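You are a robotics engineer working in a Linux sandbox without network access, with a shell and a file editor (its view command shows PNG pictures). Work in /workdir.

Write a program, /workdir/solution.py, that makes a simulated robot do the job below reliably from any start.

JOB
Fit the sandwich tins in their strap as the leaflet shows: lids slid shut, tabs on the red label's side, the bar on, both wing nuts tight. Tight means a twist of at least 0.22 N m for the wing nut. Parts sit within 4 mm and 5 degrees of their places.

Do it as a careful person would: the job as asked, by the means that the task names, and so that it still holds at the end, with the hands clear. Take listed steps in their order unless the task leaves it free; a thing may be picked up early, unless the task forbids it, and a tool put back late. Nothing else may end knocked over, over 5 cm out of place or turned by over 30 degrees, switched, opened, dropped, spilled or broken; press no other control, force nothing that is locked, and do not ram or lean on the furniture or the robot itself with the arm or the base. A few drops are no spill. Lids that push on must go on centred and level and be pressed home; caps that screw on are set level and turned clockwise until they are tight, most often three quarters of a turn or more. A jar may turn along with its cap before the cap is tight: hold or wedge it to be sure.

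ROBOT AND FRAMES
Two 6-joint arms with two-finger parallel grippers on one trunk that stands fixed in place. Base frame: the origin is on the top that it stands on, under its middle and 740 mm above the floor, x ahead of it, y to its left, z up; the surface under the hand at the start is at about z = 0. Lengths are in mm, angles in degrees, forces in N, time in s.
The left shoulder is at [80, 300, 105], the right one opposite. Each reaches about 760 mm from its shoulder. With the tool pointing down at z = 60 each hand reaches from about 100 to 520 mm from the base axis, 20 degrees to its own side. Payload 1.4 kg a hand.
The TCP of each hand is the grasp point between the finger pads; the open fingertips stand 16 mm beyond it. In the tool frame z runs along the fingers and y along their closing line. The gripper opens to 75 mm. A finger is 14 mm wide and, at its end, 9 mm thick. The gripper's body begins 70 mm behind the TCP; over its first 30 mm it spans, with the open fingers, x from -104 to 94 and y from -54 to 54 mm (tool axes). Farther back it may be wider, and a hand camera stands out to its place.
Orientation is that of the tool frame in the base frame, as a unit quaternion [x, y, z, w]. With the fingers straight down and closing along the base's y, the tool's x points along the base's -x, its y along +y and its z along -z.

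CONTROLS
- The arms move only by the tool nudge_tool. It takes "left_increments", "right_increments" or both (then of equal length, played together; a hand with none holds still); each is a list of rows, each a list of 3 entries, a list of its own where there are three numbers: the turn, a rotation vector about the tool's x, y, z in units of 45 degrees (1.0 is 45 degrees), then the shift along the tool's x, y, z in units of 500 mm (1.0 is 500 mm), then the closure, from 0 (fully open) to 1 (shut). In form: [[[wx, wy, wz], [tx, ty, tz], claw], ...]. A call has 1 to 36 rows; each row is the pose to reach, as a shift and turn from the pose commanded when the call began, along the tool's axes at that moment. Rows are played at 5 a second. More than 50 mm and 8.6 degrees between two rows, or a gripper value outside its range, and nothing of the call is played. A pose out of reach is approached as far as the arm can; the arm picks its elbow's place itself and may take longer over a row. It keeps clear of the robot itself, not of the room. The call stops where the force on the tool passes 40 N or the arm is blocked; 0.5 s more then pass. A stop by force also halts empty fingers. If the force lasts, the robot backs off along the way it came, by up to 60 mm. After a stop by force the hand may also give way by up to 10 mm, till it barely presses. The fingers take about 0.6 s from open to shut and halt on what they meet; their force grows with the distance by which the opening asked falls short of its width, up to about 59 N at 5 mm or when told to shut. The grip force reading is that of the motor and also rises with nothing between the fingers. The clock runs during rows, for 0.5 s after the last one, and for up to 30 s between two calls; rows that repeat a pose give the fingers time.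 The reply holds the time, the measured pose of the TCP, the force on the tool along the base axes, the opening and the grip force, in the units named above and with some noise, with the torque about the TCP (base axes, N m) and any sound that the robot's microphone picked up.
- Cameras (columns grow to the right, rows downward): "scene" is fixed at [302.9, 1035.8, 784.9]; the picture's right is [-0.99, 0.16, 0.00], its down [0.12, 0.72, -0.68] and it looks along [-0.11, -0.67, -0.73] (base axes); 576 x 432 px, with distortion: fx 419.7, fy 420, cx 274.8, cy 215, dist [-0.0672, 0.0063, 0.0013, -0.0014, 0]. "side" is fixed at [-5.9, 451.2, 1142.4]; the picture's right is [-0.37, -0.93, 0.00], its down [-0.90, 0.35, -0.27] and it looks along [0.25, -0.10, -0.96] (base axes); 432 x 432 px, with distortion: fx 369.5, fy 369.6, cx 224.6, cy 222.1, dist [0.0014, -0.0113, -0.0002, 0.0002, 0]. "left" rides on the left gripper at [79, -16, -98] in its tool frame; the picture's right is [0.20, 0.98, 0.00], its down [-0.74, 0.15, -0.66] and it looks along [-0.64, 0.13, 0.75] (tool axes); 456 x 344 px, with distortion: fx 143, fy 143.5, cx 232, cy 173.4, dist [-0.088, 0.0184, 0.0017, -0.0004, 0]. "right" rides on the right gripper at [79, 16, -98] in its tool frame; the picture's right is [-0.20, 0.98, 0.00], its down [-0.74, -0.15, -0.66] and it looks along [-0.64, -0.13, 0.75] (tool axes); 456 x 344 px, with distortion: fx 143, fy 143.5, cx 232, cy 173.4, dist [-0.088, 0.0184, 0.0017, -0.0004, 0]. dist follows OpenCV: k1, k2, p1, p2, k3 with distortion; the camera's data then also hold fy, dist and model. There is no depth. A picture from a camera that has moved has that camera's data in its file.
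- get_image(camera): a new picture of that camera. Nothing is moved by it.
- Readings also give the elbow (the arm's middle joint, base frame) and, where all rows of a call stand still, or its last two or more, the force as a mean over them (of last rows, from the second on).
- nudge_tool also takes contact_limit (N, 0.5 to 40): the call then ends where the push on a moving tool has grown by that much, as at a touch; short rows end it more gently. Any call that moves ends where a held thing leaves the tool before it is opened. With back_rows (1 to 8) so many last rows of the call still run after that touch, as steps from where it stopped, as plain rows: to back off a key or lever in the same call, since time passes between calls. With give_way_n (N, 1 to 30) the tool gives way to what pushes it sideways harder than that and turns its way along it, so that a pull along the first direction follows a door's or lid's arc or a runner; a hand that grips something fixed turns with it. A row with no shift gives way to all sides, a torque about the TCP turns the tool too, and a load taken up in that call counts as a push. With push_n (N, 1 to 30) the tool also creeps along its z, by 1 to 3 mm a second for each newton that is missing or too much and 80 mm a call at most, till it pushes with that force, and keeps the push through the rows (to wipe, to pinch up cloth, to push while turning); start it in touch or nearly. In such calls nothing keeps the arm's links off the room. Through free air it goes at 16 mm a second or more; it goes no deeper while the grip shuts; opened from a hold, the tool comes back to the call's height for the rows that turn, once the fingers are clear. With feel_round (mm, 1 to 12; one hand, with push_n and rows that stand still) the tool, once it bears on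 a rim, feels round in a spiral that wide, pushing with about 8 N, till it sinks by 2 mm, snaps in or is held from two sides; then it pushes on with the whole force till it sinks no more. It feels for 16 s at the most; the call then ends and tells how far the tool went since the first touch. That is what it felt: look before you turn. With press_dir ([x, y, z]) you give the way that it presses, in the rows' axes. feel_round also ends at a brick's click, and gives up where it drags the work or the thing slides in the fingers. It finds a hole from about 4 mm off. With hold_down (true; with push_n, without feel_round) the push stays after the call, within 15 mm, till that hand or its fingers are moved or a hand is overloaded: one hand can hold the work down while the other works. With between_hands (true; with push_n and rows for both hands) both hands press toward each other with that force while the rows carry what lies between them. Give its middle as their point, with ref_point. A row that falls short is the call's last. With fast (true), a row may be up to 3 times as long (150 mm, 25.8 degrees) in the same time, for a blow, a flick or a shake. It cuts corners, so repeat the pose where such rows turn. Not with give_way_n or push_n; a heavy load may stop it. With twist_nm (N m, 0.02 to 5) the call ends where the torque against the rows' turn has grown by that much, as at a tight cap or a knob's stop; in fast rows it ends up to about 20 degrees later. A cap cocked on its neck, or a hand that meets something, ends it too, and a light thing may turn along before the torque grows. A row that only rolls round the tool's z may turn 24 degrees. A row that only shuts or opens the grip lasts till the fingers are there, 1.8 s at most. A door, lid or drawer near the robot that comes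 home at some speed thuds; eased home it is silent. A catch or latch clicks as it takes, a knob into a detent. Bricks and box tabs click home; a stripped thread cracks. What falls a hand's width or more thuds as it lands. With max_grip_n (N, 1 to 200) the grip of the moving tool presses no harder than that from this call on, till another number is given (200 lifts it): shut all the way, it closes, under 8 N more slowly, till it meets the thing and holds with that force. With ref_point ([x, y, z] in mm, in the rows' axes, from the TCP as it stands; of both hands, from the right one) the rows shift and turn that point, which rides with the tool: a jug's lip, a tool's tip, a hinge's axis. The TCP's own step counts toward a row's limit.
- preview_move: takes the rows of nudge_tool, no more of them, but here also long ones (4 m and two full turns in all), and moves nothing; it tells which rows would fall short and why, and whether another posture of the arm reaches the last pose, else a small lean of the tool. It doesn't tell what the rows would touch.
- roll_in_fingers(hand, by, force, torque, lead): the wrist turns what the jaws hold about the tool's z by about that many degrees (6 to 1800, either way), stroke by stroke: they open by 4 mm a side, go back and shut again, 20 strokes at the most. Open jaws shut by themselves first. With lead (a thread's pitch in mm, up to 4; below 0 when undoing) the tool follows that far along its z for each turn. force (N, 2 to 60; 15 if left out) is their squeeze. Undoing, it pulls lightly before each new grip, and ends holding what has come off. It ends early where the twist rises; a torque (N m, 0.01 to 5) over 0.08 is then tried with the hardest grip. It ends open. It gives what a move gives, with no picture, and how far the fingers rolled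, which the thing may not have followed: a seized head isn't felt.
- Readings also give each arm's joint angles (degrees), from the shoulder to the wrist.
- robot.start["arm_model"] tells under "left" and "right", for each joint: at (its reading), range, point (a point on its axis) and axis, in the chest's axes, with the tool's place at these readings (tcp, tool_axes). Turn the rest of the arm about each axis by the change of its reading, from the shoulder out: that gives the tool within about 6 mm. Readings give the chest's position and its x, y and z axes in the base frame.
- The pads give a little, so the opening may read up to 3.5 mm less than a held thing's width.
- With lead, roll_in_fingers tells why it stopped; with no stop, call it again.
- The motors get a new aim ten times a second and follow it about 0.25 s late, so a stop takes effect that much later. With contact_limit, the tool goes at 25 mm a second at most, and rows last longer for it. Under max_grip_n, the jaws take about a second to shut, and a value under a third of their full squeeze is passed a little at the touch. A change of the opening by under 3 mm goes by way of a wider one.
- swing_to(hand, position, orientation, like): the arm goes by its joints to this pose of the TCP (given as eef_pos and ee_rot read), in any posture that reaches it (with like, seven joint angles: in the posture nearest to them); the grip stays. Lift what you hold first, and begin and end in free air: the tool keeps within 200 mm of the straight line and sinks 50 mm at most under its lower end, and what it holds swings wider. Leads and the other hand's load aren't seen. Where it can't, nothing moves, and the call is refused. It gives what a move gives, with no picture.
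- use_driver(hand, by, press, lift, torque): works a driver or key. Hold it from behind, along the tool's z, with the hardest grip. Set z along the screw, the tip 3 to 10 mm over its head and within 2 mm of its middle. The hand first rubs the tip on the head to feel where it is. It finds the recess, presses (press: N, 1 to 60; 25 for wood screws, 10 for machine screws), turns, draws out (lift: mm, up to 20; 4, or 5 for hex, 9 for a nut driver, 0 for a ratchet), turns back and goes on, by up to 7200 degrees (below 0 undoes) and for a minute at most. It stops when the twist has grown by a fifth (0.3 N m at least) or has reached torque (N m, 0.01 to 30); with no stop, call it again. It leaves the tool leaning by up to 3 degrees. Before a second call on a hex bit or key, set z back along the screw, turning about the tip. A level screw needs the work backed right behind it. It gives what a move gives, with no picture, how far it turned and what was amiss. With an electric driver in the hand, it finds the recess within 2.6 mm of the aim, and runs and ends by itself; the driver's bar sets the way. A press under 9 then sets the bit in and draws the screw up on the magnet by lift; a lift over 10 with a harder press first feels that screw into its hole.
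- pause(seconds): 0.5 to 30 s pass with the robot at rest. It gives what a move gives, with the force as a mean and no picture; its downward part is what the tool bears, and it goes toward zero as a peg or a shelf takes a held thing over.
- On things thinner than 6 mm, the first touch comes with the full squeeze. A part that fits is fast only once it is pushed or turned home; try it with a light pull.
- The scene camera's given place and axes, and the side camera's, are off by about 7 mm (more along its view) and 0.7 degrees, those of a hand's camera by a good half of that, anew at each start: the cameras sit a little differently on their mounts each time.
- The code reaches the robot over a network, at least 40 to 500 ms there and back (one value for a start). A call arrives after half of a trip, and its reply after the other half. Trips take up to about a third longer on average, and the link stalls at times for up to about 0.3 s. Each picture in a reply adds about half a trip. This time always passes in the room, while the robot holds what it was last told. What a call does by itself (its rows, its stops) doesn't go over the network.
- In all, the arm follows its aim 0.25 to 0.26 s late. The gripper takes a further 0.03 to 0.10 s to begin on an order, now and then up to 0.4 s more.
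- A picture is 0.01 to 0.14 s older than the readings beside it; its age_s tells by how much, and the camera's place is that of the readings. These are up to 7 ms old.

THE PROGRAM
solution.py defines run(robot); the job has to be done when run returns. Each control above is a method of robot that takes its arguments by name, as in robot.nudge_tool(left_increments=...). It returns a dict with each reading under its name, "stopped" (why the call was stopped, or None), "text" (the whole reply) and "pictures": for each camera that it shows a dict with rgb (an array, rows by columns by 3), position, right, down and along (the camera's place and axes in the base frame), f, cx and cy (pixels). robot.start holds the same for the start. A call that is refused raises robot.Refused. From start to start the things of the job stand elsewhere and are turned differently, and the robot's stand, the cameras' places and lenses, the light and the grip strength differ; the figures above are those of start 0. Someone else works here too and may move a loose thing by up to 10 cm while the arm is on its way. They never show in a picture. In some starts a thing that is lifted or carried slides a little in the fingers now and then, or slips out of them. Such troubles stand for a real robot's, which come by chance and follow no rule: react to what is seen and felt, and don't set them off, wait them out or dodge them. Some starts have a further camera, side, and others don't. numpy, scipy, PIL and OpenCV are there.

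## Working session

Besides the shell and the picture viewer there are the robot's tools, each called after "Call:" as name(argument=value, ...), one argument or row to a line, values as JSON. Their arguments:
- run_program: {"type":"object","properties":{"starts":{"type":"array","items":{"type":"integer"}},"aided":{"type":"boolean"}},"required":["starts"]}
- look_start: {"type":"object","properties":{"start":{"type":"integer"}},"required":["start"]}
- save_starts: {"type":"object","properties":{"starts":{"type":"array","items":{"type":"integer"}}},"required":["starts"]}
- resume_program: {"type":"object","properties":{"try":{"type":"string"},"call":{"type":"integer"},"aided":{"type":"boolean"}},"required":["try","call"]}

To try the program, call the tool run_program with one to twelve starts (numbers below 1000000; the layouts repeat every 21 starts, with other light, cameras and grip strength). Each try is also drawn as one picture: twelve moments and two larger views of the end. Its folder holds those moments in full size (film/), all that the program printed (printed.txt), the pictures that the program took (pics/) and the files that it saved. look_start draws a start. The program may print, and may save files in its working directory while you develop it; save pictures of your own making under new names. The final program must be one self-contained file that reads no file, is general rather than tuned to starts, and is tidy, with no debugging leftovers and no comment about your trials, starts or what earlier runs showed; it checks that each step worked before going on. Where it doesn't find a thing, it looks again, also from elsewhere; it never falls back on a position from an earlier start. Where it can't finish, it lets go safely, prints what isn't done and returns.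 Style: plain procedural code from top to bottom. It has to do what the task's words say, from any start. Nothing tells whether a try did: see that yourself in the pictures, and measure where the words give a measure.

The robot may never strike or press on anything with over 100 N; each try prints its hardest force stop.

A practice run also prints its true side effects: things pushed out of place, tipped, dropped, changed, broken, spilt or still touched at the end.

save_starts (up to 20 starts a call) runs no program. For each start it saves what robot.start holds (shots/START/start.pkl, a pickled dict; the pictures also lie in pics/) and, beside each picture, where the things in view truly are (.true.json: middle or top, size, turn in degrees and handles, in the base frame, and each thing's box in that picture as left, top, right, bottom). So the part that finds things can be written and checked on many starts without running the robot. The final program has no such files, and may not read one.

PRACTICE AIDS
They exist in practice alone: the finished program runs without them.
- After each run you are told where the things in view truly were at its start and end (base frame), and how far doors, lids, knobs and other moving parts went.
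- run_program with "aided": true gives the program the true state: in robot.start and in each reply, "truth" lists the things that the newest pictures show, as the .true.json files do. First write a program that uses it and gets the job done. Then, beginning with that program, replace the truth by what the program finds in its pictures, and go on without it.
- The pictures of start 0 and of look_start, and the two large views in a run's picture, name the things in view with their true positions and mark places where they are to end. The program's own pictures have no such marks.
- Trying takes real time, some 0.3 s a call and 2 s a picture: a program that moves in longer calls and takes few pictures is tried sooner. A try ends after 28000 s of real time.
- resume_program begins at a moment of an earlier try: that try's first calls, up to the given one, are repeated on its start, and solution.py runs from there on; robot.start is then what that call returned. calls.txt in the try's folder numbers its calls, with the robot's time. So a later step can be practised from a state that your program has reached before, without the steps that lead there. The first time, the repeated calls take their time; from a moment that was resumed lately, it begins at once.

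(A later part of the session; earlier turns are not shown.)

```bash
cd /workdir; wc -l src/*.py; cat src/a_base.py src/b_see.py
```

```text
  255 src/a_base.py
  303 src/b_see.py
  237 src/c_find.py
  139 src/d_room.py
  229 src/e_move.py
  343 src/f_handle.py
  224 src/g_steps.py
   49 src/h_run.py
 1779 total
"""Fit four sandwich tins in their strap: tins, sliding lids, locking bar, wing nuts.

The left arm does the work and its hand camera does the seeing. Models of the parts are
fitted to the edges in each picture, and one Kalman filter keeps the poses of all parts
together with the errors of the arm's readings. Lengths are in mm, angles in degrees,
poses are 4 x 4 matrices. The strap, the tins and the lids share their axes: x is the way
that a lid slides on (away from the red label), y runs along the strap and z is up.
"""
from contextlib import suppress
from heapq import heappop, heappush
from itertools import product

import cv2
import numpy as np
from scipy.spatial import ConvexHull
from scipy.spatial.transform import Rotation

S = {}  # what is known during a run: the robot, its readings, the things and their errors


# ---------------------------------------------------------------- poses

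X, Y, Z = 0, 1, 2


def shift(x=0.0, y=0.0, z=0.0):
    pose = np.eye(4)
    pose[:3, 3] = x, y, z
    return pose


def turn(axis, angle):
    pose = np.eye(4)
    i, j = (axis + 1) % 3, (axis + 2) % 3
    pose[i, i] = pose[j, j] = np.cos(np.radians(angle))
    pose[j, i] = np.sin(np.radians(angle))
    pose[i, j] = -pose[j, i]
    return pose


def frame(position, axes):
    pose = shift(*position)
    pose[:3, :3] = axes
    return pose


def inverse(pose):
    return frame(-pose[:3, :3].T @ pose[:3, 3], pose[:3, :3].T)


def carry(pose, points):
    return np.asarray(points, float) @ pose[:3, :3].T + pose[:3, 3]


def twist(step):
    """The pose made of a shift (first three numbers) and a rotation vector (last three)."""
    return frame(step[:3], Rotation.from_rotvec(np.radians(step[3:])).as_matrix())


def step_between(a, b):
    """The twist that leads from pose a to pose b, in the axes of a."""
    pose = inverse(a) @ b
    return np.r_[pose[:3, 3], np.degrees(Rotation.from_matrix(pose[:3, :3]).as_rotvec())]


def gap_between(a, b):
    step = step_between(a, b)
    return np.linalg.norm(step[:3]), np.linalg.norm(step[3:])


def adjoint(pose):
    """Takes a small twist in the axes of the pose to the axes in which the pose is given."""
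    axes = pose[:3, :3]
    lever = np.radians(np.cross(pose[:3, 3], axes.T).T)
    return np.block([[axes, lever], [np.zeros((3, 3)), axes]])


def heading(pose):
    return np.degrees(np.arctan2(pose[1, 0], pose[0, 0]))


def pointing(yaw, tilt=0.0):
    """Fingers down with the camera behind them, leaning out by tilt toward the heading yaw."""
    return turn(Z, yaw) @ turn(Y, 180 - tilt)


# ---------------------------------------------------------------- the left arm

FOOT = shift(60, 300, 0)
UPPER_ARM, FOREARM, BEND = 264.0, 252.25, 13.76
WRIST_TO_TOOL = shift(44, 0, 166.3)
JOINT_RANGE = np.array([[-148, -88, 22, -88, 2, -118], [173, 118, 175, 88, 178, 118]])

# The arm's unknowns: the zeros of its joints, their play, its stand (height, two leans), its sag, its elbow's gain.
ZEROS, PLAY, STAND, SAG, GAIN = slice(0, 6), slice(6, 12), slice(12, 15), slice(15, 17), 17
ARM_SPREAD = np.r_[0, 2, 2, 3, 2.5, 2.5, np.full(6, 0.2), 6, 0.4, 0.8, 0.6, 0.6, 0.01]


def links(joints):
    """Poses of the shoulder, the elbow, the wrist and the tool."""
    shoulder = FOOT @ turn(Z, -joints[0]) @ shift(20, 0, 105) @ turn(Y, joints[1])
    elbow = shoulder @ shift(z=UPPER_ARM) @ turn(Y, joints[2] - BEND)
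    wrist = elbow @ shift(z=FOREARM) @ turn(Y, joints[3] + BEND)
    tool = wrist @ shift(z=74) @ turn(X, 90 - joints[4]) @ turn(Z, -joints[5]) @ WRIST_TO_TOOL
    return shoulder, elbow, wrist, tool


def solve_joints(tool):
    """Joint angles of a faultless arm for this pose; beyond its reach, those with a straight elbow."""
    wrist = inverse(FOOT) @ tool @ inverse(WRIST_TO_TOOL)
    azimuth = np.degrees(np.arctan2(wrist[1, 3], wrist[0, 3]))
    wrist = turn(Z, -azimuth) @ wrist
    side = np.degrees(np.arcsin(np.clip(wrist[1, 2], -1, 1)))
    pitch = np.degrees(np.arctan2(wrist[0, 2], wrist[2, 2])) % 360
    out = wrist[0, 3] - 20 - 74 * np.sin(np.radians(pitch))
    up = wrist[2, 3] - 105 - 74 * np.cos(np.radians(pitch))
    fold = np.arccos(np.clip((out**2 + up**2 - UPPER_ARM**2 - FOREARM**2) / (2 * UPPER_ARM * FOREARM), -1, 1))
    lean = np.degrees(np.arctan2(out, up) - np.arctan2(FOREARM * np.sin(fold), UPPER_ARM + FOREARM * np.cos(fold)))
    elbow = np.degrees(fold) + BEND
    roll = heading(turn(X, side) @ turn(Y, -pitch) @ wrist)
    return np.array([-azimuth, lean, elbow, pitch - lean - elbow, 90 + side, -roll])


def joint_errors(joints, arm):
    upper, fore = np.sin(np.radians([joints[1], joints[1] + joints[2] - BEND]))
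    bent = arm[SAG] * [upper + fore - 1, fore - 1] + (0, arm[GAIN] * (joints[2] - 90))
    return arm[ZEROS] + arm[PLAY] + np.r_[0, bent, 0, 0, 0]


def stand(arm):
    height, roll, pitch = arm[STAND]
    return FOOT @ shift(z=height) @ turn(X, roll) @ turn(Y, pitch) @ inverse(FOOT)


def tool_at(joints, arm=None):
    """Where the tool truly is when the joints read so."""
    arm = S["arm"] if arm is None else arm
    return stand(arm) @ links(joints + joint_errors(joints, arm))[3]


def joints_for(tool):
    """What the joints read when the tool truly has this pose."""
    true = solve_joints(inverse(stand(S["arm"])) @ tool)
    return true - joint_errors(true - S["arm"][ZEROS], S["arm"])


def joint_room(tool):
    """Degrees left to the nearest end of a joint's range; below zero the pose is out of reach."""
    joints = joints_for(tool)
    return min((joints - JOINT_RANGE[0]).min(), (JOINT_RANGE[1] - joints).min())


# ---------------------------------------------------------------- shapes

WOOD, DARK, RED, BRASS, GREY, BLUE, STEEL, BLACK = range(8)
POCKETS = (-123, -41, 41, 123)
STUDS = (-180, 180)
STUD_TOP, POST_TOP, BAR_THICKNESS = 77.0, 52.4, 8.0
TIN_SEAT, TIN_HEIGHT, LID_SEAT, REST_TOP = 2.0, 48.0, 43.3, 14.0

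# Which way brightness, redness and blueness change across an edge from one paint to another.
CONTRAST = np.zeros((8, 8, 3))
for darker, lighter, change in [
        (DARK, WOOD, (1, .5, -.5)), (BLACK, WOOD, (1, .5, -.5)), (GREY, WOOD, (0, .6, -1)), (DARK, GREY, (1, 0, 0)),
        (WOOD, RED, (-.3, 1, 0)), (DARK, RED, (0, 1, 0)), (GREY, RED, (-.3, 1, 0)),
        (WOOD, BRASS, (-.4, .3, -1)), (DARK, BRASS, (0, .5, -1)), (GREY, BRASS, (-.3, .5, -1)),
        (WOOD, BLUE, (-.5, -1, 1)), (DARK, BLUE, (0, -1, 1)), (GREY, BLUE, (-.5, -1, 1)), (BRASS, BLUE, (0, -1, 1))]:
    CONTRAST[darker, lighter] = change
    CONTRAST[lighter, darker] = np.negative(change)


def box(x0, x1, y0, y1, z0, z1):
    return list(product((x0, x1), (y0, y1), (z0, z1)))


def rod(y, *rings):
    angles = np.radians(np.arange(0, 360, 22.5))
    return [(radius * np.cos(a), y + radius * np.sin(a), z) for radius, z in rings for a in angles]


def rounded(length, width, z):
    return [(a * (length - u), b * (width - v), z)
            for a, b in product((-1, 1), repeat=2) for u, v in ((0, 2.8), (.85, .85), (2.8, 0))]


def make_shape(pieces, spacing=1.5):
    """Convex pieces (corners, paint) as solids, with points strung along all of their edges."""
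    solids, strung = [], []
    for corners, paint in pieces:
        corners = np.array(corners, float)
        hull = ConvexHull(corners)
        middle, planes = corners.mean(0), np.unique(hull.equations.round(6), axis=0)
        paints = np.where((paint == GREY) & (planes[:, 2] < .9), STEEL, paint)  # its sides mirror the table
        solids.append(dict(planes=planes, paints=paints, middle=middle,
                           radius=np.linalg.norm(corners - middle, axis=1).max()))
        for face, corner in product(range(len(hull.simplices)), range(3)):
            other = hull.neighbors[face, corner]
            normals = hull.equations[[face, other], :3]
            if other > face and normals[0] @ normals[1] < .99999:
                a, b = corners[np.delete(hull.simplices[face], corner)]
                count = int(np.ceil(np.linalg.norm(b - a) / spacing))
                points = a + np.outer(np.arange(count) + .5, b - a) / count
                strung.append(np.c_[points, np.tile(np.r_[(b - a) / count, normals.ravel()], (count, 1))])
    points, along, normal_a, normal_b = np.split(np.vstack(strung), 4, axis=1)
    return dict(solids=solids, points=points, along=along, normals=(normal_a, normal_b))


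def strap_pieces():
    pieces = [(box(-53.8, -49.6, -45, 45, 2.5, 23.4), RED)]
    for s in (-1, 1):
        pieces += [(box(s * 49.9, s * 52.7, -192, 192, 0, 22.7), DARK),
                   (box(s * 21.7, s * 38.3, -192, 192, 0, TIN_SEAT), DARK),
                   (box(-49.9, 49.9, s * 168.1, s * 192, 2, 6), DARK),
                   (rod(s * 180, (6.9, 3), (6.9, POST_TOP)), DARK),
                   (rod(s * 180, (2.6, 50), (2.6, 75), (1.7, STUD_TOP)), STEEL)]
        pieces += [(box(-49.9, 49.9, y + s * 24, y + s * 26.6, 2, 19.9), DARK) for y in POCKETS]
    return pieces


def tin_pieces():
    pieces = [(rounded(47.3, 21.3, 0) + rounded(48.3, 22.3, 1.5) + rounded(50, 24.5, TIN_HEIGHT), BRASS)]
    for s in (-1, 1):
        lip = product((-1, 1), ((50, 23), (50, 26), (43, 28)), (45.5, TIN_HEIGHT))
        pieces.append(([(a * x, s * y, z) for a, (x, y), z in lip], BRASS))
    return pieces


def lid_pieces():
    pieces = [(box(-52, 50, -30.5, 30.5, 5.2, 7.5), GREY),
              (box(-47.3, -19.9, -1.9, 1.9, 6.5, 21) + box(-43.3, -23.9, -1.9, 1.9, 21, 25), RED),
              (box(-52, -50, -20, 20, 0, 6.2), GREY)]
    return pieces + [(box(-50, 40, s * 25.1, s * 30.5, 0, 6.2), GREY) for s in (-1, 1)]


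def nut_pieces():
    wing = ((6, .5), (17.5, 10), (17.5, 18.4), (15, 21), (9, 18), (6, 8))
    wings = [([(x, s * y, z) for x in (-1.9, 1.9) for y, z in wing], STEEL) for s in (-1, 1)]
    return wings + [(rod(0, (7.5, 0), (6.8, 10)), GREY)]


def finger_pieces(width):
    pieces = []
    for s in (-1, 1):
        tip, knee, root, foot = (
            box(x0, x1, s * (width / 2 + y0), s * (width / 2 + y1), z, z) for x0, x1, y0, y1, z in (
                (-6.7, 6.5, 0, 2.3, 16), (-28.9, 6.5, .6, 7, -10.3), (-66.6, 5.6, 3.4, 25.3, -52.7),
                (-66.6, 5.6, 4, 22.8, -61.8)))
        pieces += [(tip + knee, BLACK), (knee + root + foot, BLACK)]
    return pieces + [(box(-45, 5.6, width / 2 - 34, width / 2 + 23.5, -68, -61.8), BLACK)]


SHAPES = dict(
    strap=make_shape(strap_pieces()), tin=make_shape(tin_pieces()), lid=make_shape(lid_pieces()),
    bar=make_shape([(box(-10.8, 10.8, -192, 192, 0, BAR_THICKNESS), BLUE)]), nut=make_shape(nut_pieces(), 1),
    gripper=make_shape([(box(-104, 6, -50, 50, -160, -66), BLACK)], 5))


# ---------------------------------------------------------------- the things and their errors

COUNTS = dict(strap=1, leaflet=1, tin=4, lid=4, bar=1, nut=2)
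ON_TABLE = np.array([1, 1, 0, 0, 0, .6])  # the ways in which a thing that stands can be off
CREEP = .15 * ON_TABLE  # how far it may have gone from one picture to the next


def set_up(robot):
    kinds = ["camera"] + [kind for kind, count in COUNTS.items() for _ in range(count)]
    things = [dict(kind=kind, parent=None, pose=None, drift=np.zeros(6), fit=None, done=False, failed=[],
                   errors=slice(len(ARM_SPREAD) + 6 * i, len(ARM_SPREAD) + 6 * i + 6)) for i, kind in enumerate(kinds)]
    S.clear()
    S.update(robot=robot, hand=dict(kind="hand"), camera=things[0], strap=things[1], things=things[1:], grip=0.0,
             arm=np.zeros(len(ARM_SPREAD)), spread=np.diag(np.r_[ARM_SPREAD, np.zeros(6 * len(things))] ** 2))
    note_reply(robot.start)
    S.update(looked_from=S["joints"], aim=S["joints"], way=np.zeros(6), rests=[], mounts=[])
    put(S["camera"], S["hand"], given_mount(robot.start["pictures"]["left"]), (3, 3, 3, .4, .4, .4))


def read_pose(reply, hand="left"):
    return frame(reply[hand + "_eef_pos"], Rotation.from_quat(reply[hand + "_ee_rot"]).as_matrix())


def given_pose(picture):
    axes = np.transpose([picture["right"], picture["down"], picture["along"]])
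    return frame(picture["position"], Rotation.from_matrix(axes).as_matrix())


def given_mount(picture):
    """Where the robot takes its camera to be on the tool, as a mean over all pictures up to this one."""
    S["mounts"].append(step_between(read_pose(S["reply"]), given_pose(picture)))
    return twist(np.median(S["mounts"], axis=0))


def note_reply(reply):
    S.update(reply=reply, joints=solve_joints(read_pose(reply)), width=reply["left_grip_width"])


def root(thing):
    """The thing that stands on the table or is held and that carries this one."""
    return thing if thing["parent"] is None or thing["parent"] is S["hand"] else root(thing["parent"])


def known(*kinds):
    return [t for t in S["things"] if root(t)["pose"] is not None and (not kinds or t["kind"] in kinds)]


def family(thing):
    return [t for t in known() if root(t) is thing]


def put(thing, parent, pose, spread, drift=0.0):
    """Note that a thing sits so on its parent (None is the table), give or take the spread."""
    errors = thing["errors"]
    thing.update(parent=parent, pose=pose, drift=np.zeros(6) + drift)
    S["spread"][errors, :] = S["spread"][:, errors] = 0
    doubt(thing, spread)


def doubt(thing, spread):
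    """Widen a thing's spread; it is given in the thing's own axes or, if it is held, in the tool's."""
    axes = adjoint(inverse(thing["pose"])) if is_held(thing) else np.eye(6)
    S["spread"][thing["errors"], thing["errors"]] += axes @ np.diag(np.square(spread, dtype=float)) @ axes.T


def is_held(thing):
    return thing["parent"] is S["hand"] and thing is not S["camera"]


def place_of(thing):
    if thing is None:
        return np.eye(4)
    if thing is S["hand"]:
        return tool_at(S["joints"])
    return place_of(thing["parent"]) @ thing["pose"]


def is_upright(thing):
    """Whether a loose thing stands as it should on the table, or on the bar's rest."""
    return np.allclose(place_of(thing)[2], (0, 0, 1, REST_TOP * (thing["kind"] == "bar")), atol=.05)


def sway(thing):
    """The twist of a thing, in the table's axes, for each of the filter's unknowns."""
    rates = np.zeros((6, len(S["spread"])))
    if thing is S["hand"]:
        back = inverse(place_of(thing))
        for i, change in enumerate(np.eye(len(ARM_SPREAD)) * 1e-3):
            moved = tool_at(S["joints"], S["arm"] + change) @ back
            rates[:, i] = np.r_[moved[:3, 3], np.degrees(moved[[2, 0, 1], [1, 2, 0]])] * 1e3
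    elif thing is not None:
        rates += sway(thing["parent"])
        rates[:, thing["errors"]] += adjoint(place_of(thing))
    return rates


def correct(change):
    S["arm"] = S["arm"] + change[:len(ARM_SPREAD)]
    for thing in [S["camera"]] + known():
        thing["pose"] = thing["pose"] @ twist(change[thing["errors"]])


def forget_play():
    """The joints' play changes as the arm moves."""
    kept = np.ones(len(S["spread"]))
    kept[PLAY] = .85 * np.exp(-np.abs(S["joints"] - S["looked_from"]).max() / 20)
    S["arm"] = S["arm"] * kept[:len(ARM_SPREAD)]
    S["spread"] = S["spread"] * np.outer(kept, kept)
    S["spread"][PLAY, PLAY] += np.diag((1 - kept[PLAY] ** 2) * ARM_SPREAD[PLAY] ** 2)
    S["looked_from"] = S["joints"]


# ---------------------------------------------------------------- fitting shapes to pictures

FIT_STAGES = ((12, (7, 5, 3.5, 2.5)), (6, (2.5, 1.8, 1.2)), (3, (1, .7)))  # px: reach, then blurs
GOOD_FIT = dict(strap=.55, tin=.55, lid=.55, bar=.55, nut=.46)  # the share of its edges that must show
ENOUGH_EDGE = 8


def take_picture():
    picture = dict(S["robot"].get_image(camera="left")["pictures"]["left"])
    colours = cv2.cvtColor(np.float32(picture["rgb"]) / 255, cv2.COLOR_RGB2YCrCb) * np.float32([255, 400, 400])
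    S["joints"] = solve_joints(given_pose(picture) @ inverse(given_mount(picture)))
    picture.update(joints=S["joints"], fingers=make_shape(finger_pieces(S["width"]), 1),
                   colours=cv2.GaussianBlur(colours, (0, 0), .5))
    return picture


def project(picture, points):
    k1, k2, p1, p2 = picture["dist"][:4]
    depth = np.maximum(points[..., 2], 1.0)
    x, y = points[..., 0] / depth, points[..., 1] / depth
    r2 = x * x + y * y
    radial = 1 + k1 * r2 + k2 * r2 * r2
    return np.stack([picture["f"] * (x * radial + 2 * p1 * x * y + p2 * (r2 + 2 * x * x)) + picture["cx"],
                     picture["fy"] * (y * radial + 2 * p2 * x * y + p1 * (r2 + 2 * y * y)) + picture["cy"]], -1)


def in_picture(picture, points, border=4):
    pixels = project(picture, points)
    limit = np.array(picture["rgb"].shape[1::-1]) - 1 - border
    return (points[..., 2] > 10) & ((pixels > border) & (pixels < limit)).all(-1)


def cast_rays(scene, rays):
    """Depth, paint and surface normal of what unit rays from the camera meet first."""
    depth, paint, normal = np.full(len(rays), 1e4), np.zeros(len(rays), int), np.zeros((len(rays), 3))
    for shape, pose in scene:
        eye = inverse(pose)[:3, 3]
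        for solid in shape["solids"]:
            middle = carry(pose, solid["middle"])
            tangent = middle @ middle - solid["radius"] ** 2
            near = np.flatnonzero(rays @ middle > (np.sqrt(tangent) if tangent > 0 else -1e9))
            normals = solid["planes"][:, :3] @ pose[:3, :3].T
            slope = rays[near] @ normals.T + 1e-12
            meets = -(solid["planes"] @ np.r_[eye, 1]) / slope
            entries = np.where(slope < 0, meets, -1e9)
            entry = entries.max(1)
            hit = (0 < entry) & (entry < np.where(slope > 0, meets, 1e9).min(1)) & (entry < depth[near])
            face = entries[hit].argmax(1)
            depth[near[hit]], paint[near[hit]], normal[near[hit]] = entry[hit], solid["paints"][face], normals[face]
    return depth, paint, normal


def outline(picture, shape, pose):
    """Points about 3 px apart on the edges that face the camera, and their directions, in its axes."""
    to_eye = inverse(pose)[:3, 3] - shape["points"]
    a, b = shape["normals"]
    faces_a, faces_b = (to_eye * a).sum(1) > 0, (to_eye * b).sum(1) > 0
    shown = (faces_a != faces_b) | (faces_a & ((a * b).sum(1) < .6))
    points, along = carry(pose, shape["points"][shown]), shape["along"][shown] @ pose[:3, :3].T
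    inside = in_picture(picture, points)
    points, along = points[inside], along[inside]
    run = np.cumsum(np.linalg.norm(project(picture, points + along) - project(picture, points), axis=1))
    chosen = np.diff(run // 3, prepend=0) > 0
    return points[chosen], along[chosen]


def expected_edges(picture, things):
    """The edge points of these things that nothing hides, with what should show on their two sides."""
    view = inverse(place_of(S["camera"]))
    hand = view @ place_of(S["hand"])
    parts = {id(t): (SHAPES[t["kind"]], view @ place_of(t)) for t in known(*SHAPES)}
    parts[id(S["hand"])] = (picture["fingers"], hand)
    outlines = [outline(picture, *parts[id(t)]) for t in things]
    owner = np.repeat(np.arange(len(things)), [len(points) for points, _ in outlines])
    points, along = (np.vstack(part) for part in zip(*outlines))
    pixels = project(picture, points)
    tangent = project(picture, points + .01 * along) - pixels
    across = tangent[:, ::-1] * (-1, 1) / np.linalg.norm(tangent, axis=1, keepdims=True)
    sideways = np.cross(points, along)
    sideways /= np.linalg.norm(sideways, axis=1, keepdims=True)
    gain = ((project(picture, points + .01 * sideways) - pixels) * across).sum(1, keepdims=True) / .01
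    rays = np.vstack([points + offset * sideways / gain for offset in (-2.5, -.15, .15, 2.5)])
    scene = list(parts.values()) + [(SHAPES["gripper"], hand)]
    depth, paint, normal = cast_rays(scene, rays / np.linalg.norm(rays, axis=1, keepdims=True))
    depth, paint, normal = depth.reshape(4, -1), paint.reshape(4, -1), normal.reshape(4, -1, 3)
    changes = (paint[1:] != paint[:-1]) | ((paint[1:] != WOOD) & ((normal[1:] * normal[:-1]).sum(2) < .6))
    distance = np.linalg.norm(points, axis=1)
    seen = changes[1] & (np.abs(depth[1:3].min(0) - distance) < .6 + .008 * distance)
    weight = np.where(paint[1] != paint[2], 1, .25) * np.where(changes[0] | changes[2], .4, 1)
    rates = np.c_[sideways * gain, np.radians(np.cross(points, sideways * gain))]
    edges = dict(owner=owner, pixels=pixels, across=across, rates=rates, weight=weight,
                 contrast=CONTRAST[paint[1], paint[2]])
    return {name: values[seen] for name, values in edges.items()}


def search_edges(picture, edges, reach):
    """Offsets and credit of the three strongest edges that the picture shows across each expected one."""
    offsets = np.arange(-reach - 1, reach + 1.1, .5)
    profile = 0
    for sidestep in (-1, 0, 1):
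        start = edges["pixels"] + sidestep * edges["across"][:, ::-1] * (1, -1)
        path = np.float32(start[:, None] + offsets[:, None] * edges["across"][:, None])
        profile = profile + cv2.remap(picture["colours"], path, None, cv2.INTER_CUBIC, None, cv2.BORDER_REPLICATE) / 3
    change = profile[:, 2:] - profile[:, :-2]
    size = np.linalg.norm(change, axis=2) * np.where((change * edges["contrast"][:, None]).sum(2) >= 0, 1, .1)
    before, here, after = size[:, :-2], size[:, 1:-1], size[:, 2:]
    strength = np.where((here > before) & (here >= after), here, 0)
    place = offsets[2:-2] + .25 * (before - after) / np.minimum(before - 2 * here + after, -1e-6)
    best = np.argsort(-strength, 1)[:, :3]
    place, strength = np.take_along_axis(place, best, 1), np.take_along_axis(strength, best, 1)
    return np.clip(place, -reach, reach), np.minimum(strength / 12, 1) ** 2 * np.sqrt(strength / (strength[:, :1] + 1e-6))


def fit_shapes(picture, things):
    """Correct the filter by the edges of these things. Gives the share of each one's edges that was
    found, or None for a thing that hardly shows."""
    prior, total = S["spread"], np.zeros(len(S["spread"]))
    for reach, blurs in FIT_STAGES:
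        edges = expected_edges(picture, things)
        if not len(edges["owner"]):
            return [None] * len(things)
        place, credit = search_edges(picture, edges, reach)
        to_view, camera = adjoint(inverse(place_of(S["camera"]))), sway(S["camera"])
        rates = np.zeros((len(place), len(total)))
        for i, thing in enumerate(things):
            own = edges["owner"] == i
            rates[own] = edges["rates"][own] @ (to_view @ (sway(thing) - camera))
        unsure = np.maximum(1.5 * np.sqrt(np.abs(((rates @ prior) * rates).sum(1))), .7)
        change = np.zeros(len(total))
        for blur in np.repeat(blurs, 3):
            blur = np.minimum(blur, unsure)
            miss = place - (rates @ change)[:, None]
            likely = credit * np.exp(-.5 * (miss / blur[:, None]) ** 2)
            found = edges["weight"] * likely.sum(1) / (likely.sum(1) + .15)
            weighted = rates.T * (found / (2 * blur) ** 2)
            after = np.linalg.solve(np.eye(len(total)) + prior @ (weighted @ rates), prior)
            target = (likely * miss).sum(1) / (likely.sum(1) + 1e-9) + rates @ (total + change)
            change = after @ (weighted @ target) - total
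        correct(change)
        total += change
    S["spread"] = (after + after.T) / 2
    expected, found = (np.bincount(edges["owner"], w, len(things)) for w in (edges["weight"], found))
    return [f / e if e >= ENOUGH_EDGE else None for f, e in zip(found, expected)]


def remember():
    return S["arm"], S["spread"].copy(), [dict(t) for t in [S["camera"]] + S["things"]]


def recall(memory):
    S.update(arm=memory[0], spread=memory[1].copy())
    for thing, before in zip([S["camera"]] + S["things"], memory[2]):
        thing.update(before)


def match(picture, things=None):
    """Fit the things to a picture, leaving out those that are not where they are expected.
    Each one's "fit" then tells the share of its edges that was found, or is None if it hardly shows."""
    S["joints"] = picture["joints"]
    forget_play()
    things = things or known(*SHAPES)
    for thing in things:
        doubt(thing, thing["drift"])
    memory, shares = remember(), []
    while things:
        fits = list(zip(things, fit_shapes(picture, things)))
        shares += fits
        spare = [(t, share - GOOD_FIT[t["kind"]]) for t, share in fits if share is not None]
        worst = min([margin for _, margin in spare], default=0)
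        if worst >= 0:
            break
        things = [t for t, margin in spare if margin > min(worst + .15, 0)]
        recall(memory)
    for thing, share in shares:
        thing["fit"] = share


def share_found(thing):
    """The mean fit of a thing and of what it carries."""
    return np.mean([t["fit"] for t in family(thing) or [thing] if t["fit"] is not None] or [0])


def fits(thing):
    return share_found(thing) >= GOOD_FIT[thing["kind"]]


def is_astray(thing):
    """Whether a thing should show in the last picture and clearly does not."""
    return thing["fit"] is not None and share_found(thing) < GOOD_FIT[thing["kind"]] - .12
```

```bash
cd /workdir; cat src/c_find.py src/d_room.py
```

```text
# ---------------------------------------------------------------- finding things by their colours

CELL = 3.0
WORK_AREA = (-120, 930, -380, 950)
ROBOT_FEET = ((10, 110, 190, 410), (0, 120, -430, -170), (-60, 60, -60, 60))


def patch(colour, heights, area, hole=(0, 0, 0, 0)):
    """A rectangle (x0, x1, y0, y1) of a thing, less a hole, that shows a colour at all of these heights."""
    return colour, heights, area, hole


# For each kind: the headings to try, and its patches. A minus before a colour means anything else.
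PATTERNS = dict(
    strap=(range(0, 360, 4), [patch("-wood", (14,), (-53, 53, -192, 192)), patch("red", (13,), (-58, -48, -45, 45)),
                              patch("wood", (10,), (-75, 75, -215, 215), (-58, 58, -197, 197))]),
    leaflet=(range(0, 360, 4), [patch("light", (0,), (4, 60, -200, 200)),
                                patch("wood", (0,), (-16, -3, -210, 210)),
                                patch("wood", (0,), (4, 25, -275, 275), (0, 30, -240, 240))]),
    tin=(range(0, 180, 6), [patch("brass", (4, 24, 46), (-49, 49, -24, 24)),
                            patch("-brass", (4, 24, 46), (-62, 62, -38, 38), (-53, 53, -29, 29))]),
    lid=(range(0, 360, 8), [patch("-wood", (7,), (-50, 50, -30, 30)), patch("red", (16,), (-47, -20, -4, 4)),
                            patch("wood", (5,), (-63, 63, -43, 43), (-54, 54, -34, 34))]),
    bar=(range(0, 180, 2), [patch("blue", (20,), (-10, 10, -192, 192)),
                            patch("-blue", (20,), (-25, 25, -210, 210), (-14, 14, -195, 195))]),
    nut=(range(0, 180, 15), [patch("plain", (7,), (-5, 5, -11, 11)),
                             patch("wood", (7,), (-30, 30, -33, 33), (-19, 19, -23, 23))]))
LEAST_SCORE = .12


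def ramp(values, low, high):
    return np.clip((values - low) / (high - low), 0, 1)


def colour_maps(picture):
    """How much each pixel looks like each colour. The gripper serves as the neutral grey."""
    if "maps" not in picture:
        hand = np.zeros(picture["rgb"].shape[:2], np.uint8)
        for shape in (picture["fingers"], SHAPES["gripper"]):
            points = carry(inverse(S["camera"]["pose"]), shape["points"])
            for solid in shape["solids"]:
                own = (shape["points"] @ solid["planes"][:, :3].T + solid["planes"][:, 3]).max(1) < .01
                pixels = np.clip(project(picture, points[own & (points[:, 2] > 10)]), -999, 999)
                cv2.fillConvexPoly(hand, cv2.convexHull(np.int32(pixels)), 1)
        red, green, blue = cv2.split(np.log(cv2.GaussianBlur(np.float32(picture["rgb"]), (0, 0), .6) + 8))
        u, v, bright = (channel - np.median(channel[hand > 0]) for channel in (red - green, blue - green, green))
        maps = dict(brass=ramp(-v, .4, .6) * ramp(-v - u, 0, .2), red=ramp(u, .3, .55) * ramp(u + v, 0, .2),
                    blue=ramp(v - u, .3, .6), free=np.float32(cv2.dilate(hand, np.ones((9, 9))) == 0))
        glare = ramp(np.float32(picture["rgb"][..., 0]), 240, 252)
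        warm = ramp(u - v + .06 * glare, .11, .2)
        coloured = np.minimum(maps["brass"] + maps["red"] + maps["blue"], 1)
        maps.update(wood=warm * (1 - coloured), plain=(1 - warm) * (1 - coloured))
        picture["maps"] = dict(maps, light=maps["plain"] * ramp(bright, .5, .8))
    return picture["maps"]


def cells(area):
    """The x and y of each cell of a rectangle."""
    return np.meshgrid(np.arange(area[0], area[1], CELL), np.arange(area[2], area[3], CELL), indexing="ij")


def colour_layer(pictures, colour, height, area):
    """A colour as seen from above at one height, mostly from the nearest and steepest pictures."""
    x, y = cells(area)
    total, weight = np.full(x.shape, .3e-6), np.full(x.shape, 1e-6)
    for picture in pictures:
        camera = tool_at(picture["joints"]) @ S["camera"]["pose"]
        points = carry(inverse(camera), np.dstack([x, y, np.full(x.shape, height)]))
        pixels, maps = np.float32(project(picture, points)), colour_maps(picture)
        free, shown = (cv2.remap(np.float32(maps[name]), pixels, None, cv2.INTER_LINEAR) for name in ("free", colour))
        share = free * (points[..., 2] > 10) * (camera[2, 3] / np.linalg.norm(points, axis=2)) ** 5
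        total, weight = total + share * shown, weight + share
    return np.float32(total / weight)


def within(x, y, area, margin=0.0):
    return (x > area[0] - margin) & (x < area[1] + margin) & (y > area[2] - margin) & (y < area[3] + margin)


def covered(kind, pose, x, y, margin):
    """Which cells lie within the margin of the area that a thing of this kind covers at this pose."""
    local = carry(inverse(pose), np.dstack([x, y, np.zeros(x.shape)]))
    area = (0, 900, -230, 230) if kind == "leaflet" else PATTERNS[kind][1][0][2]
    return within(local[..., 0], local[..., 1], area, margin)


def likely_places(kind, pictures, area):
    """Scores and poses at which the colours look like a thing of this kind, away from known things, best first."""
    headings, patches = PATTERNS[kind]
    layers = []
    for colour, heights, _, _ in patches:
        layer = np.min([colour_layer(pictures, colour.lstrip("-"), z, area) for z in heights], axis=0)
        layers.append(1 - layer if colour.startswith("-") else layer)
    size = CELL * np.ceil(max(np.hypot(np.abs(p[2][:2]).max(), p[2][3]) for p in patches) / CELL)
    square = cells((-size, size + 1, -size, size + 1))
    x, y = cells(area)
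    best, best_heading = np.zeros(x.shape), np.zeros(x.shape)
    for angle in headings:
        local = np.tensordot(turn(Z, -angle)[:2, :2], square, 1)
        score = 1
        for layer, (_, _, outer, hole) in zip(layers, patches):
            mask = np.float32(within(*local, outer) & ~within(*local, hole))
            score = score * cv2.filter2D(layer, -1, mask / mask.sum(), borderType=cv2.BORDER_CONSTANT)
        best_heading[score > best] = angle
        best = np.maximum(best, score)
    for other in known():
        if not is_held(other):
            best[covered(other["kind"], place_of(other), x, y, 8)] = 0
    for robot_part in ROBOT_FEET:
        best[within(x, y, robot_part)] = 0
    places = []
    while best.max() > LEAST_SCORE and len(places) < 8:
        cell = np.unravel_index(best.argmax(), best.shape)
        pose = shift(x[cell], y[cell], REST_TOP * (kind == "bar")) @ turn(Z, best_heading[cell])
        places.append((best[cell], pose))
        best[covered(kind, pose, x, y, 20)] = 0
    return places


def clearest(pictures, thing):
    """The pictures in the order of how much they show of a thing."""
    def shown(picture):
        S["joints"] = picture["joints"]
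        return expected_edges(picture, family(thing))["weight"].sum()
    return sorted(pictures, key=shown, reverse=True)


def best_fit(thing, picture, parent, guesses, spread, drift):
    """Fit a thing to a picture from each of these poses and keep the best. Tells whether it fits."""
    before, results = remember(), []
    for pose in guesses:
        recall(before)
        put(thing, parent, pose, spread, drift)
        match(picture, family(thing) or [thing])
        results.append((share_found(thing), remember()))
    recall(max(results, key=lambda result: result[0])[1])
    return fits(thing)


def fit_on_table(thing, picture, pose):
    if thing["kind"] == "nut":
        guesses = [pose @ turn(Z, angle) for angle in range(0, 180, 20)]
        return best_fit(thing, picture, None, guesses, (5, 5, 0, 0, 0, 12), CREEP)
    return best_fit(thing, picture, None, [pose], 7 * ON_TABLE, CREEP)


def find(things, pictures, area=WORK_AREA):
    """Put things of one kind at the places that look most like them and where their edges show."""
    kind, missing = things[0]["kind"], list(things)
    for thing in things:
        thing["pose"] = None
    for _, pose in likely_places(kind, pictures, area):
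        thing = missing[0]
        put(thing, None, pose, 7 * ON_TABLE)
        if kind in SHAPES and not any(fit_on_table(thing, p, pose) for p in clearest(pictures, thing)[:2]):
            thing["pose"] = None
        elif not (missing := missing[1:]):
            break
    S["joints"] = pictures[-1]["joints"]


def around(pose, distance):
    x, y = pose[:2, 3]
    return x - distance, x + distance, y - distance, y + distance


def slants(axis, angle, *heights):
    return [(turn(axis, side * angle), height) for side, height in product((-1, 1), heights)]


# How a thing that fell can come to lie: turned so about its middle, which is then this high.
MIDDLE = dict(tin=24, lid=4, bar=4, nut=7)
LIES = dict(
    tin=slants(X, 25, 34) + slants(Y, 18, 38) + slants(X, 55, 38) + slants(X, 90, 25, 46) + [(np.eye(4), 47)],
    lid=slants(Y, 12, 16) + slants(Y, 30, 30) + slants(X, 25, 18, 40) + [(np.eye(4), z) for z in (28, 54)],
    bar=slants(X, 5, 22, 70) + slants(Y, 90, 24) + [(np.eye(4), z) for z in (4, 18, 58, 72)],
    nut=[(turn(Z, angle) @ turn(Y, 72), 8) for angle in range(0, 360, 30)])


def mean_fit(thing, pictures):
    """Fit a thing to each picture that shows it. Gives the mean share of its edges that was found."""
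    shares = []
    for picture in pictures * 2:
        match(picture, [thing])
        shares += [] if thing["fit"] is None else [thing["fit"]]
    return np.mean(shares[len(shares) // 2:] or [0])


def find_fallen(thing, pictures):
    """Find a thing near its last place, however it lies. Tells whether it shows."""
    kind, was, before = thing["kind"], place_of(thing), remember()
    thing["pose"] = None
    trials = []
    for place in [was] + [pose for _, pose in likely_places(kind, pictures, around(was, 220))[:3]]:
        put(thing, None, place, 7 * ON_TABLE)
        picture = clearest(pictures, thing)[0]
        eye = (tool_at(picture["joints"]) @ S["camera"]["pose"])[:3, 3]
        sight = carry(place, (0, 0, MIDDLE[kind])) - eye
        fit_on_table(thing, picture, shift(*place[:2, 3], REST_TOP * (kind == "bar")) @ turn(Z, heading(place)))
        trials.append((share_found(thing), .06, remember()))
        for lie, height in LIES[kind]:
            recall(before)
            middle = shift(*eye + sight * (height - eye[2]) / sight[2]) @ turn(Z, heading(place))
            best_fit(thing, picture, None, [middle @ lie @ shift(z=-MIDDLE[kind])], (9, 9, 9, 13, 13, 13), .2)
            trials.append((share_found(thing), 0, remember()))
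        recall(before)
    results = []
    for _, bonus, memory in sorted(trials, key=lambda trial: -trial[0] - trial[1])[:5]:
        recall(memory)
        share = mean_fit(thing, pictures)
        sunk = carry(thing["pose"], body_points(kind))[:, 2].min() < -6
        results.append((0 if sunk else share + bonus, remember()))
    share, memory = max(results, key=lambda result: result[0])
    say('FALLEN', kind, [round(r[0], 2) for r in results], step_between(np.eye(4), memory[2][1 + [t is thing for t in S['things']].index(True)]['pose']))
    recall(memory if share > GOOD_FIT[kind] + .06 else before)
    S["joints"] = pictures[-1]["joints"]
    return share > GOOD_FIT[kind] + .06


def find_strap(pictures):
    """Find the strap in one picture and follow it through the others, which teaches the errors of the arm."""
    strap = S["strap"]
    strap["pose"] = None
    memory = remember()
    places = [(*place, picture) for picture in pictures
              for place in likely_places("strap", [picture], around(tool_at(picture["joints"]), 380))[:1]]
    for _, pose, first in sorted(places, key=lambda place: -place[0]):
        if best_fit(strap, first, None, [pose], 30 * ON_TABLE, CREEP):
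            shares = []
            for picture in sorted(pictures, key=lambda p: np.linalg.norm(p["joints"] - first["joints"])):
                match(picture, family(strap))
                shares += [share_found(strap)] if strap["fit"] else []
            if len(shares) > 2 and np.median(shares) > .65:
                return
        recall(memory)


# ---------------------------------------------------------------- room to move

# What the hand must not touch, as boxes (x0, x1, y0, y1, z0, z1) in the axes of each thing.
BOXES = dict(
    strap=[(-54, 53, -192, 192, 0, 23)] + [(-r, r, y - r, y + r, 0, top)
                                           for y in STUDS for r, top in ((7, POST_TOP), (3, STUD_TOP))],
    tin=[(-50, 50, y, y + 6, 0, TIN_HEIGHT) for y in (-28, 22)] + [(x, x + 3, -24, 24, 0, TIN_HEIGHT) for x in (-50, 47)],
    lid=[(-52, 50, -30.5, 30.5, 0, 7.5), (-47, -20, -2, 2, 0, 25)],
    bar=[(-11, 11, -192, 192, 0, BAR_THICKNESS)],
    nut=[(-7.5, 7.5, -7.5, 7.5, 0, 10), (-2, 2, -17.5, 17.5, 0, 21)])
LEAFLET_LEAN, LEAFLET_BOX = 22, (-10, 200, -225, 225, 0, 305)
REST_BOXES = [(-25, 25, y - 10, y + 10, -REST_TOP, 0) for y in (-110, 110)]  # the blocks under the bar
ROBOT_BOXES = [(turn(Z, angle), (-55, 55, -23, 23, 0, 130)) for angle in (0, 45, 90, 135)]  # the trunk's foot
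ROBOT_BOXES += [(np.eye(4), limits) for limits in (
    (-200, 35, -35, 35, 130, 600),  # the trunk
    (0, 130, -370, -240, 0, 500), (100, 400, -460, -260, 130, 500),  # the parked right arm
    (24, 96, 200, 400, 0, 5), (24, 96, -400, -200, 0, 5))]  # the arms' foot plates
TURRET_BOX, UPPER_ARM_BOX = (-45, 50, -45, 45, 0, 140), (-25, 25, -25, 25, 0, UPPER_ARM)

FINGER_PIECES = finger_pieces(1)[:4]
FINGER_POINTS = np.vstack([make_shape(FINGER_PIECES, 6)["points"]] + [corners for corners, _ in FINGER_PIECES])
HAND_BALLS = np.array([(x, y, -74, 16) for x in range(-92, 1, 15) for y in (-42, -21, 0, 21, 42)]  # the body
                      + [(-44, 0, z, 44) for z in (-110, -140, -170)]  # its motor
                      + [(79, -16, -102, 26), (55, -12, -120, 22), (25, -6, -130, 22)])  # the camera


def obstacles(without=None):
    """Poses and limits of the boxes of all that stands about."""
    boxes = ROBOT_BOXES + list(product(S["rests"], REST_BOXES))
    boxes += [(place_of(t) @ turn(Y, LEAFLET_LEAN), LEAFLET_BOX) for t in known("leaflet")]
    return boxes + [(place_of(t), limits) for t in known(*BOXES) for limits in BOXES[t["kind"]]
                    if t is not without and not is_held(t)]


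def distances(points, boxes):
    """How far each point lies from the nearest box."""
    poses, limits = (np.array(part, float) for part in zip(*boxes))
    local = (points - poses[:, None, :3, 3]) @ poses[:, :3, :3]
    beyond = np.maximum(limits[:, None, 0::2] - local, local - limits[:, None, 1::2])
    return (np.linalg.norm(np.maximum(beyond, 0), axis=2) + np.minimum(beyond.max(2), 0)).min(0)


def body_points(kind):
    return SHAPES[kind]["points"][::5]


def finger_points(opening):
    return FINGER_POINTS + np.sign(FINGER_POINTS * (0, 1, 0)) * opening / 2


def clearance(tool, opening, boxes, load=None):
    """The smallest gap between the boxes and the hand, the wrist or the points of a load in the tool's axes.
    Only the fingers and the load may come down to the table."""
    joints = solve_joints(tool)
    shoulder, elbow, wrist, _ = links(joints)
    points = carry(tool, finger_points(opening) if load is None else np.vstack([finger_points(opening), load]))
    balls = np.vstack([np.c_[points, np.zeros(len(points))], np.c_[carry(tool, HAND_BALLS[:, :3]), HAND_BALLS[:, 3]]])
    own = [(FOOT @ turn(Z, -joints[0]), TURRET_BOX), (shoulder, UPPER_ARM_BOX)]
    arm = np.vstack([carry(wrist, [(0, 0, 0), (0, 0, 74)]), carry(elbow, [(0, 0, z) for z in (0, 80, 160)])])
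    return min((distances(balls[:, :3], boxes + own) - balls[:, 3]).min(), distances(arm, boxes).min() - 50,
               (balls[len(points):, 2] - balls[len(points):, 3]).min(), 4 * points[:, 2].min() + 6)


def awkwardness(tools, opening, boxes):
    """A cost for coming near the joints' limits or the boxes in any of these poses; infinite if too near."""
    room = min(joint_room(tool) for tool in tools)
    if room < 0:
        return np.inf
    gap = min(clearance(tool, opening, boxes) for tool in tools)
    return np.inf if gap < 0 else 2 * max(0, 8 - room) + 3 * max(0, 5 - gap) ** 2


# ---------------------------------------------------------------- ways to hold things

FULL_OPENING = 75.0
TILTS, SKEWS = (0, -10, 10, -20, 20, 30, 40, 50, 58), (0, -10, 10, -20, 20)


def tips_at(x, y, z, yaw, tilt):
    """The tool's pose when the lowest corner of its fingertips is z above this point."""
    corner = 6.6 * abs(np.sin(np.radians(tilt)))
    return shift(x, y, z + corner) @ pointing(yaw, tilt) @ shift(z=-16)


def grip(pose, width, cost, final=True):
    """A hold: the tool's pose on the thing before and after the fingers shut, and the width between them.
    A final one serves to fit the thing; the others only to move it to a better place."""
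    return dict(pose=pose, held=pose, width=width, opening=min(max(width + 13, 24), FULL_OPENING), cost=cost, final=final)


def pinch(x, y, z, yaw, tilt, skew, width, cost):
    """A hold on a thin wall. The fingers may come askew; the thing turns as they shut."""
    hold = grip(tips_at(x, y, z, yaw, tilt), width, cost + abs(tilt) + abs(skew), False)
    return dict(hold, pose=tips_at(x, y, z, yaw + skew, tilt), opening=24 + abs(skew) / 4)


def both_ways(grips):
    """These grips from either end of a thing that looks the same from both."""
    return grips + [dict(hold, pose=turn(Z, 180) @ hold["pose"]) for hold in grips]


def tin_grips():
    grips = [grip(shift(x, 0, 44) @ pointing(0, tilt), 56, abs(tilt) - x) for x in (0, -15, -30) for tilt in TILTS]
    for side, tilt, skew in product((-1, 1), TILTS, SKEWS):
        grips += [pinch(-22, side * 25, 38, 0, tilt, skew, 6.5, 70), pinch(-48.5, side * 4, 38, side * 90, tilt, skew, 3.2, 70)]
    return both_ways(grips)


def lid_grips():
    grips = []
    for tilt in TILTS + (-30, -15, -5):
        grips += [grip(tips_at(x, 0, 0, 0, tilt), 61, abs(tilt) + abs(x - 15)) for x in (15, 0, -15, 30)]
        grips += [grip(tips_at(x, 0, 0, yaw, tilt), 61, abs(tilt) + 20 + abs(x), False)
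                  for x, yaw in ((0, 180), (30, 180), (-30, 180), (-30, 0))]
        grips += [pinch(-33.5, 0, 11, yaw, tilt, skew, 3.8, 30) for yaw in (0, 180) for skew in SKEWS + (-30, 30)]
    return grips


def bar_grips():
    return [grip(tips_at(0, 0, -3, yaw, tilt), 21.6, abs(tilt)) for yaw in (90, -90) for tilt in TILTS[:5]]


def across_wings(tilt):
    return grip(tips_at(0, 0, 6, 0, tilt), 35, abs(tilt))


def across_hub(tilt, yaw=90):
    return grip(tips_at(0, 0, 2, yaw, tilt), 14.8, abs(tilt) + abs(yaw - 90) + 20, False)


def nut_grips():
    tilts = TILTS[:7] + (-30, -36, 45)
    return both_ways([across_wings(tilt) for tilt in tilts]
                     + [across_hub(tilt, yaw) for tilt in tilts for yaw in (90, 75, 105, 60, 120)])


GRIPS = dict(tin=tin_grips(), lid=lid_grips(), bar=bar_grips(), nut=nut_grips())
```

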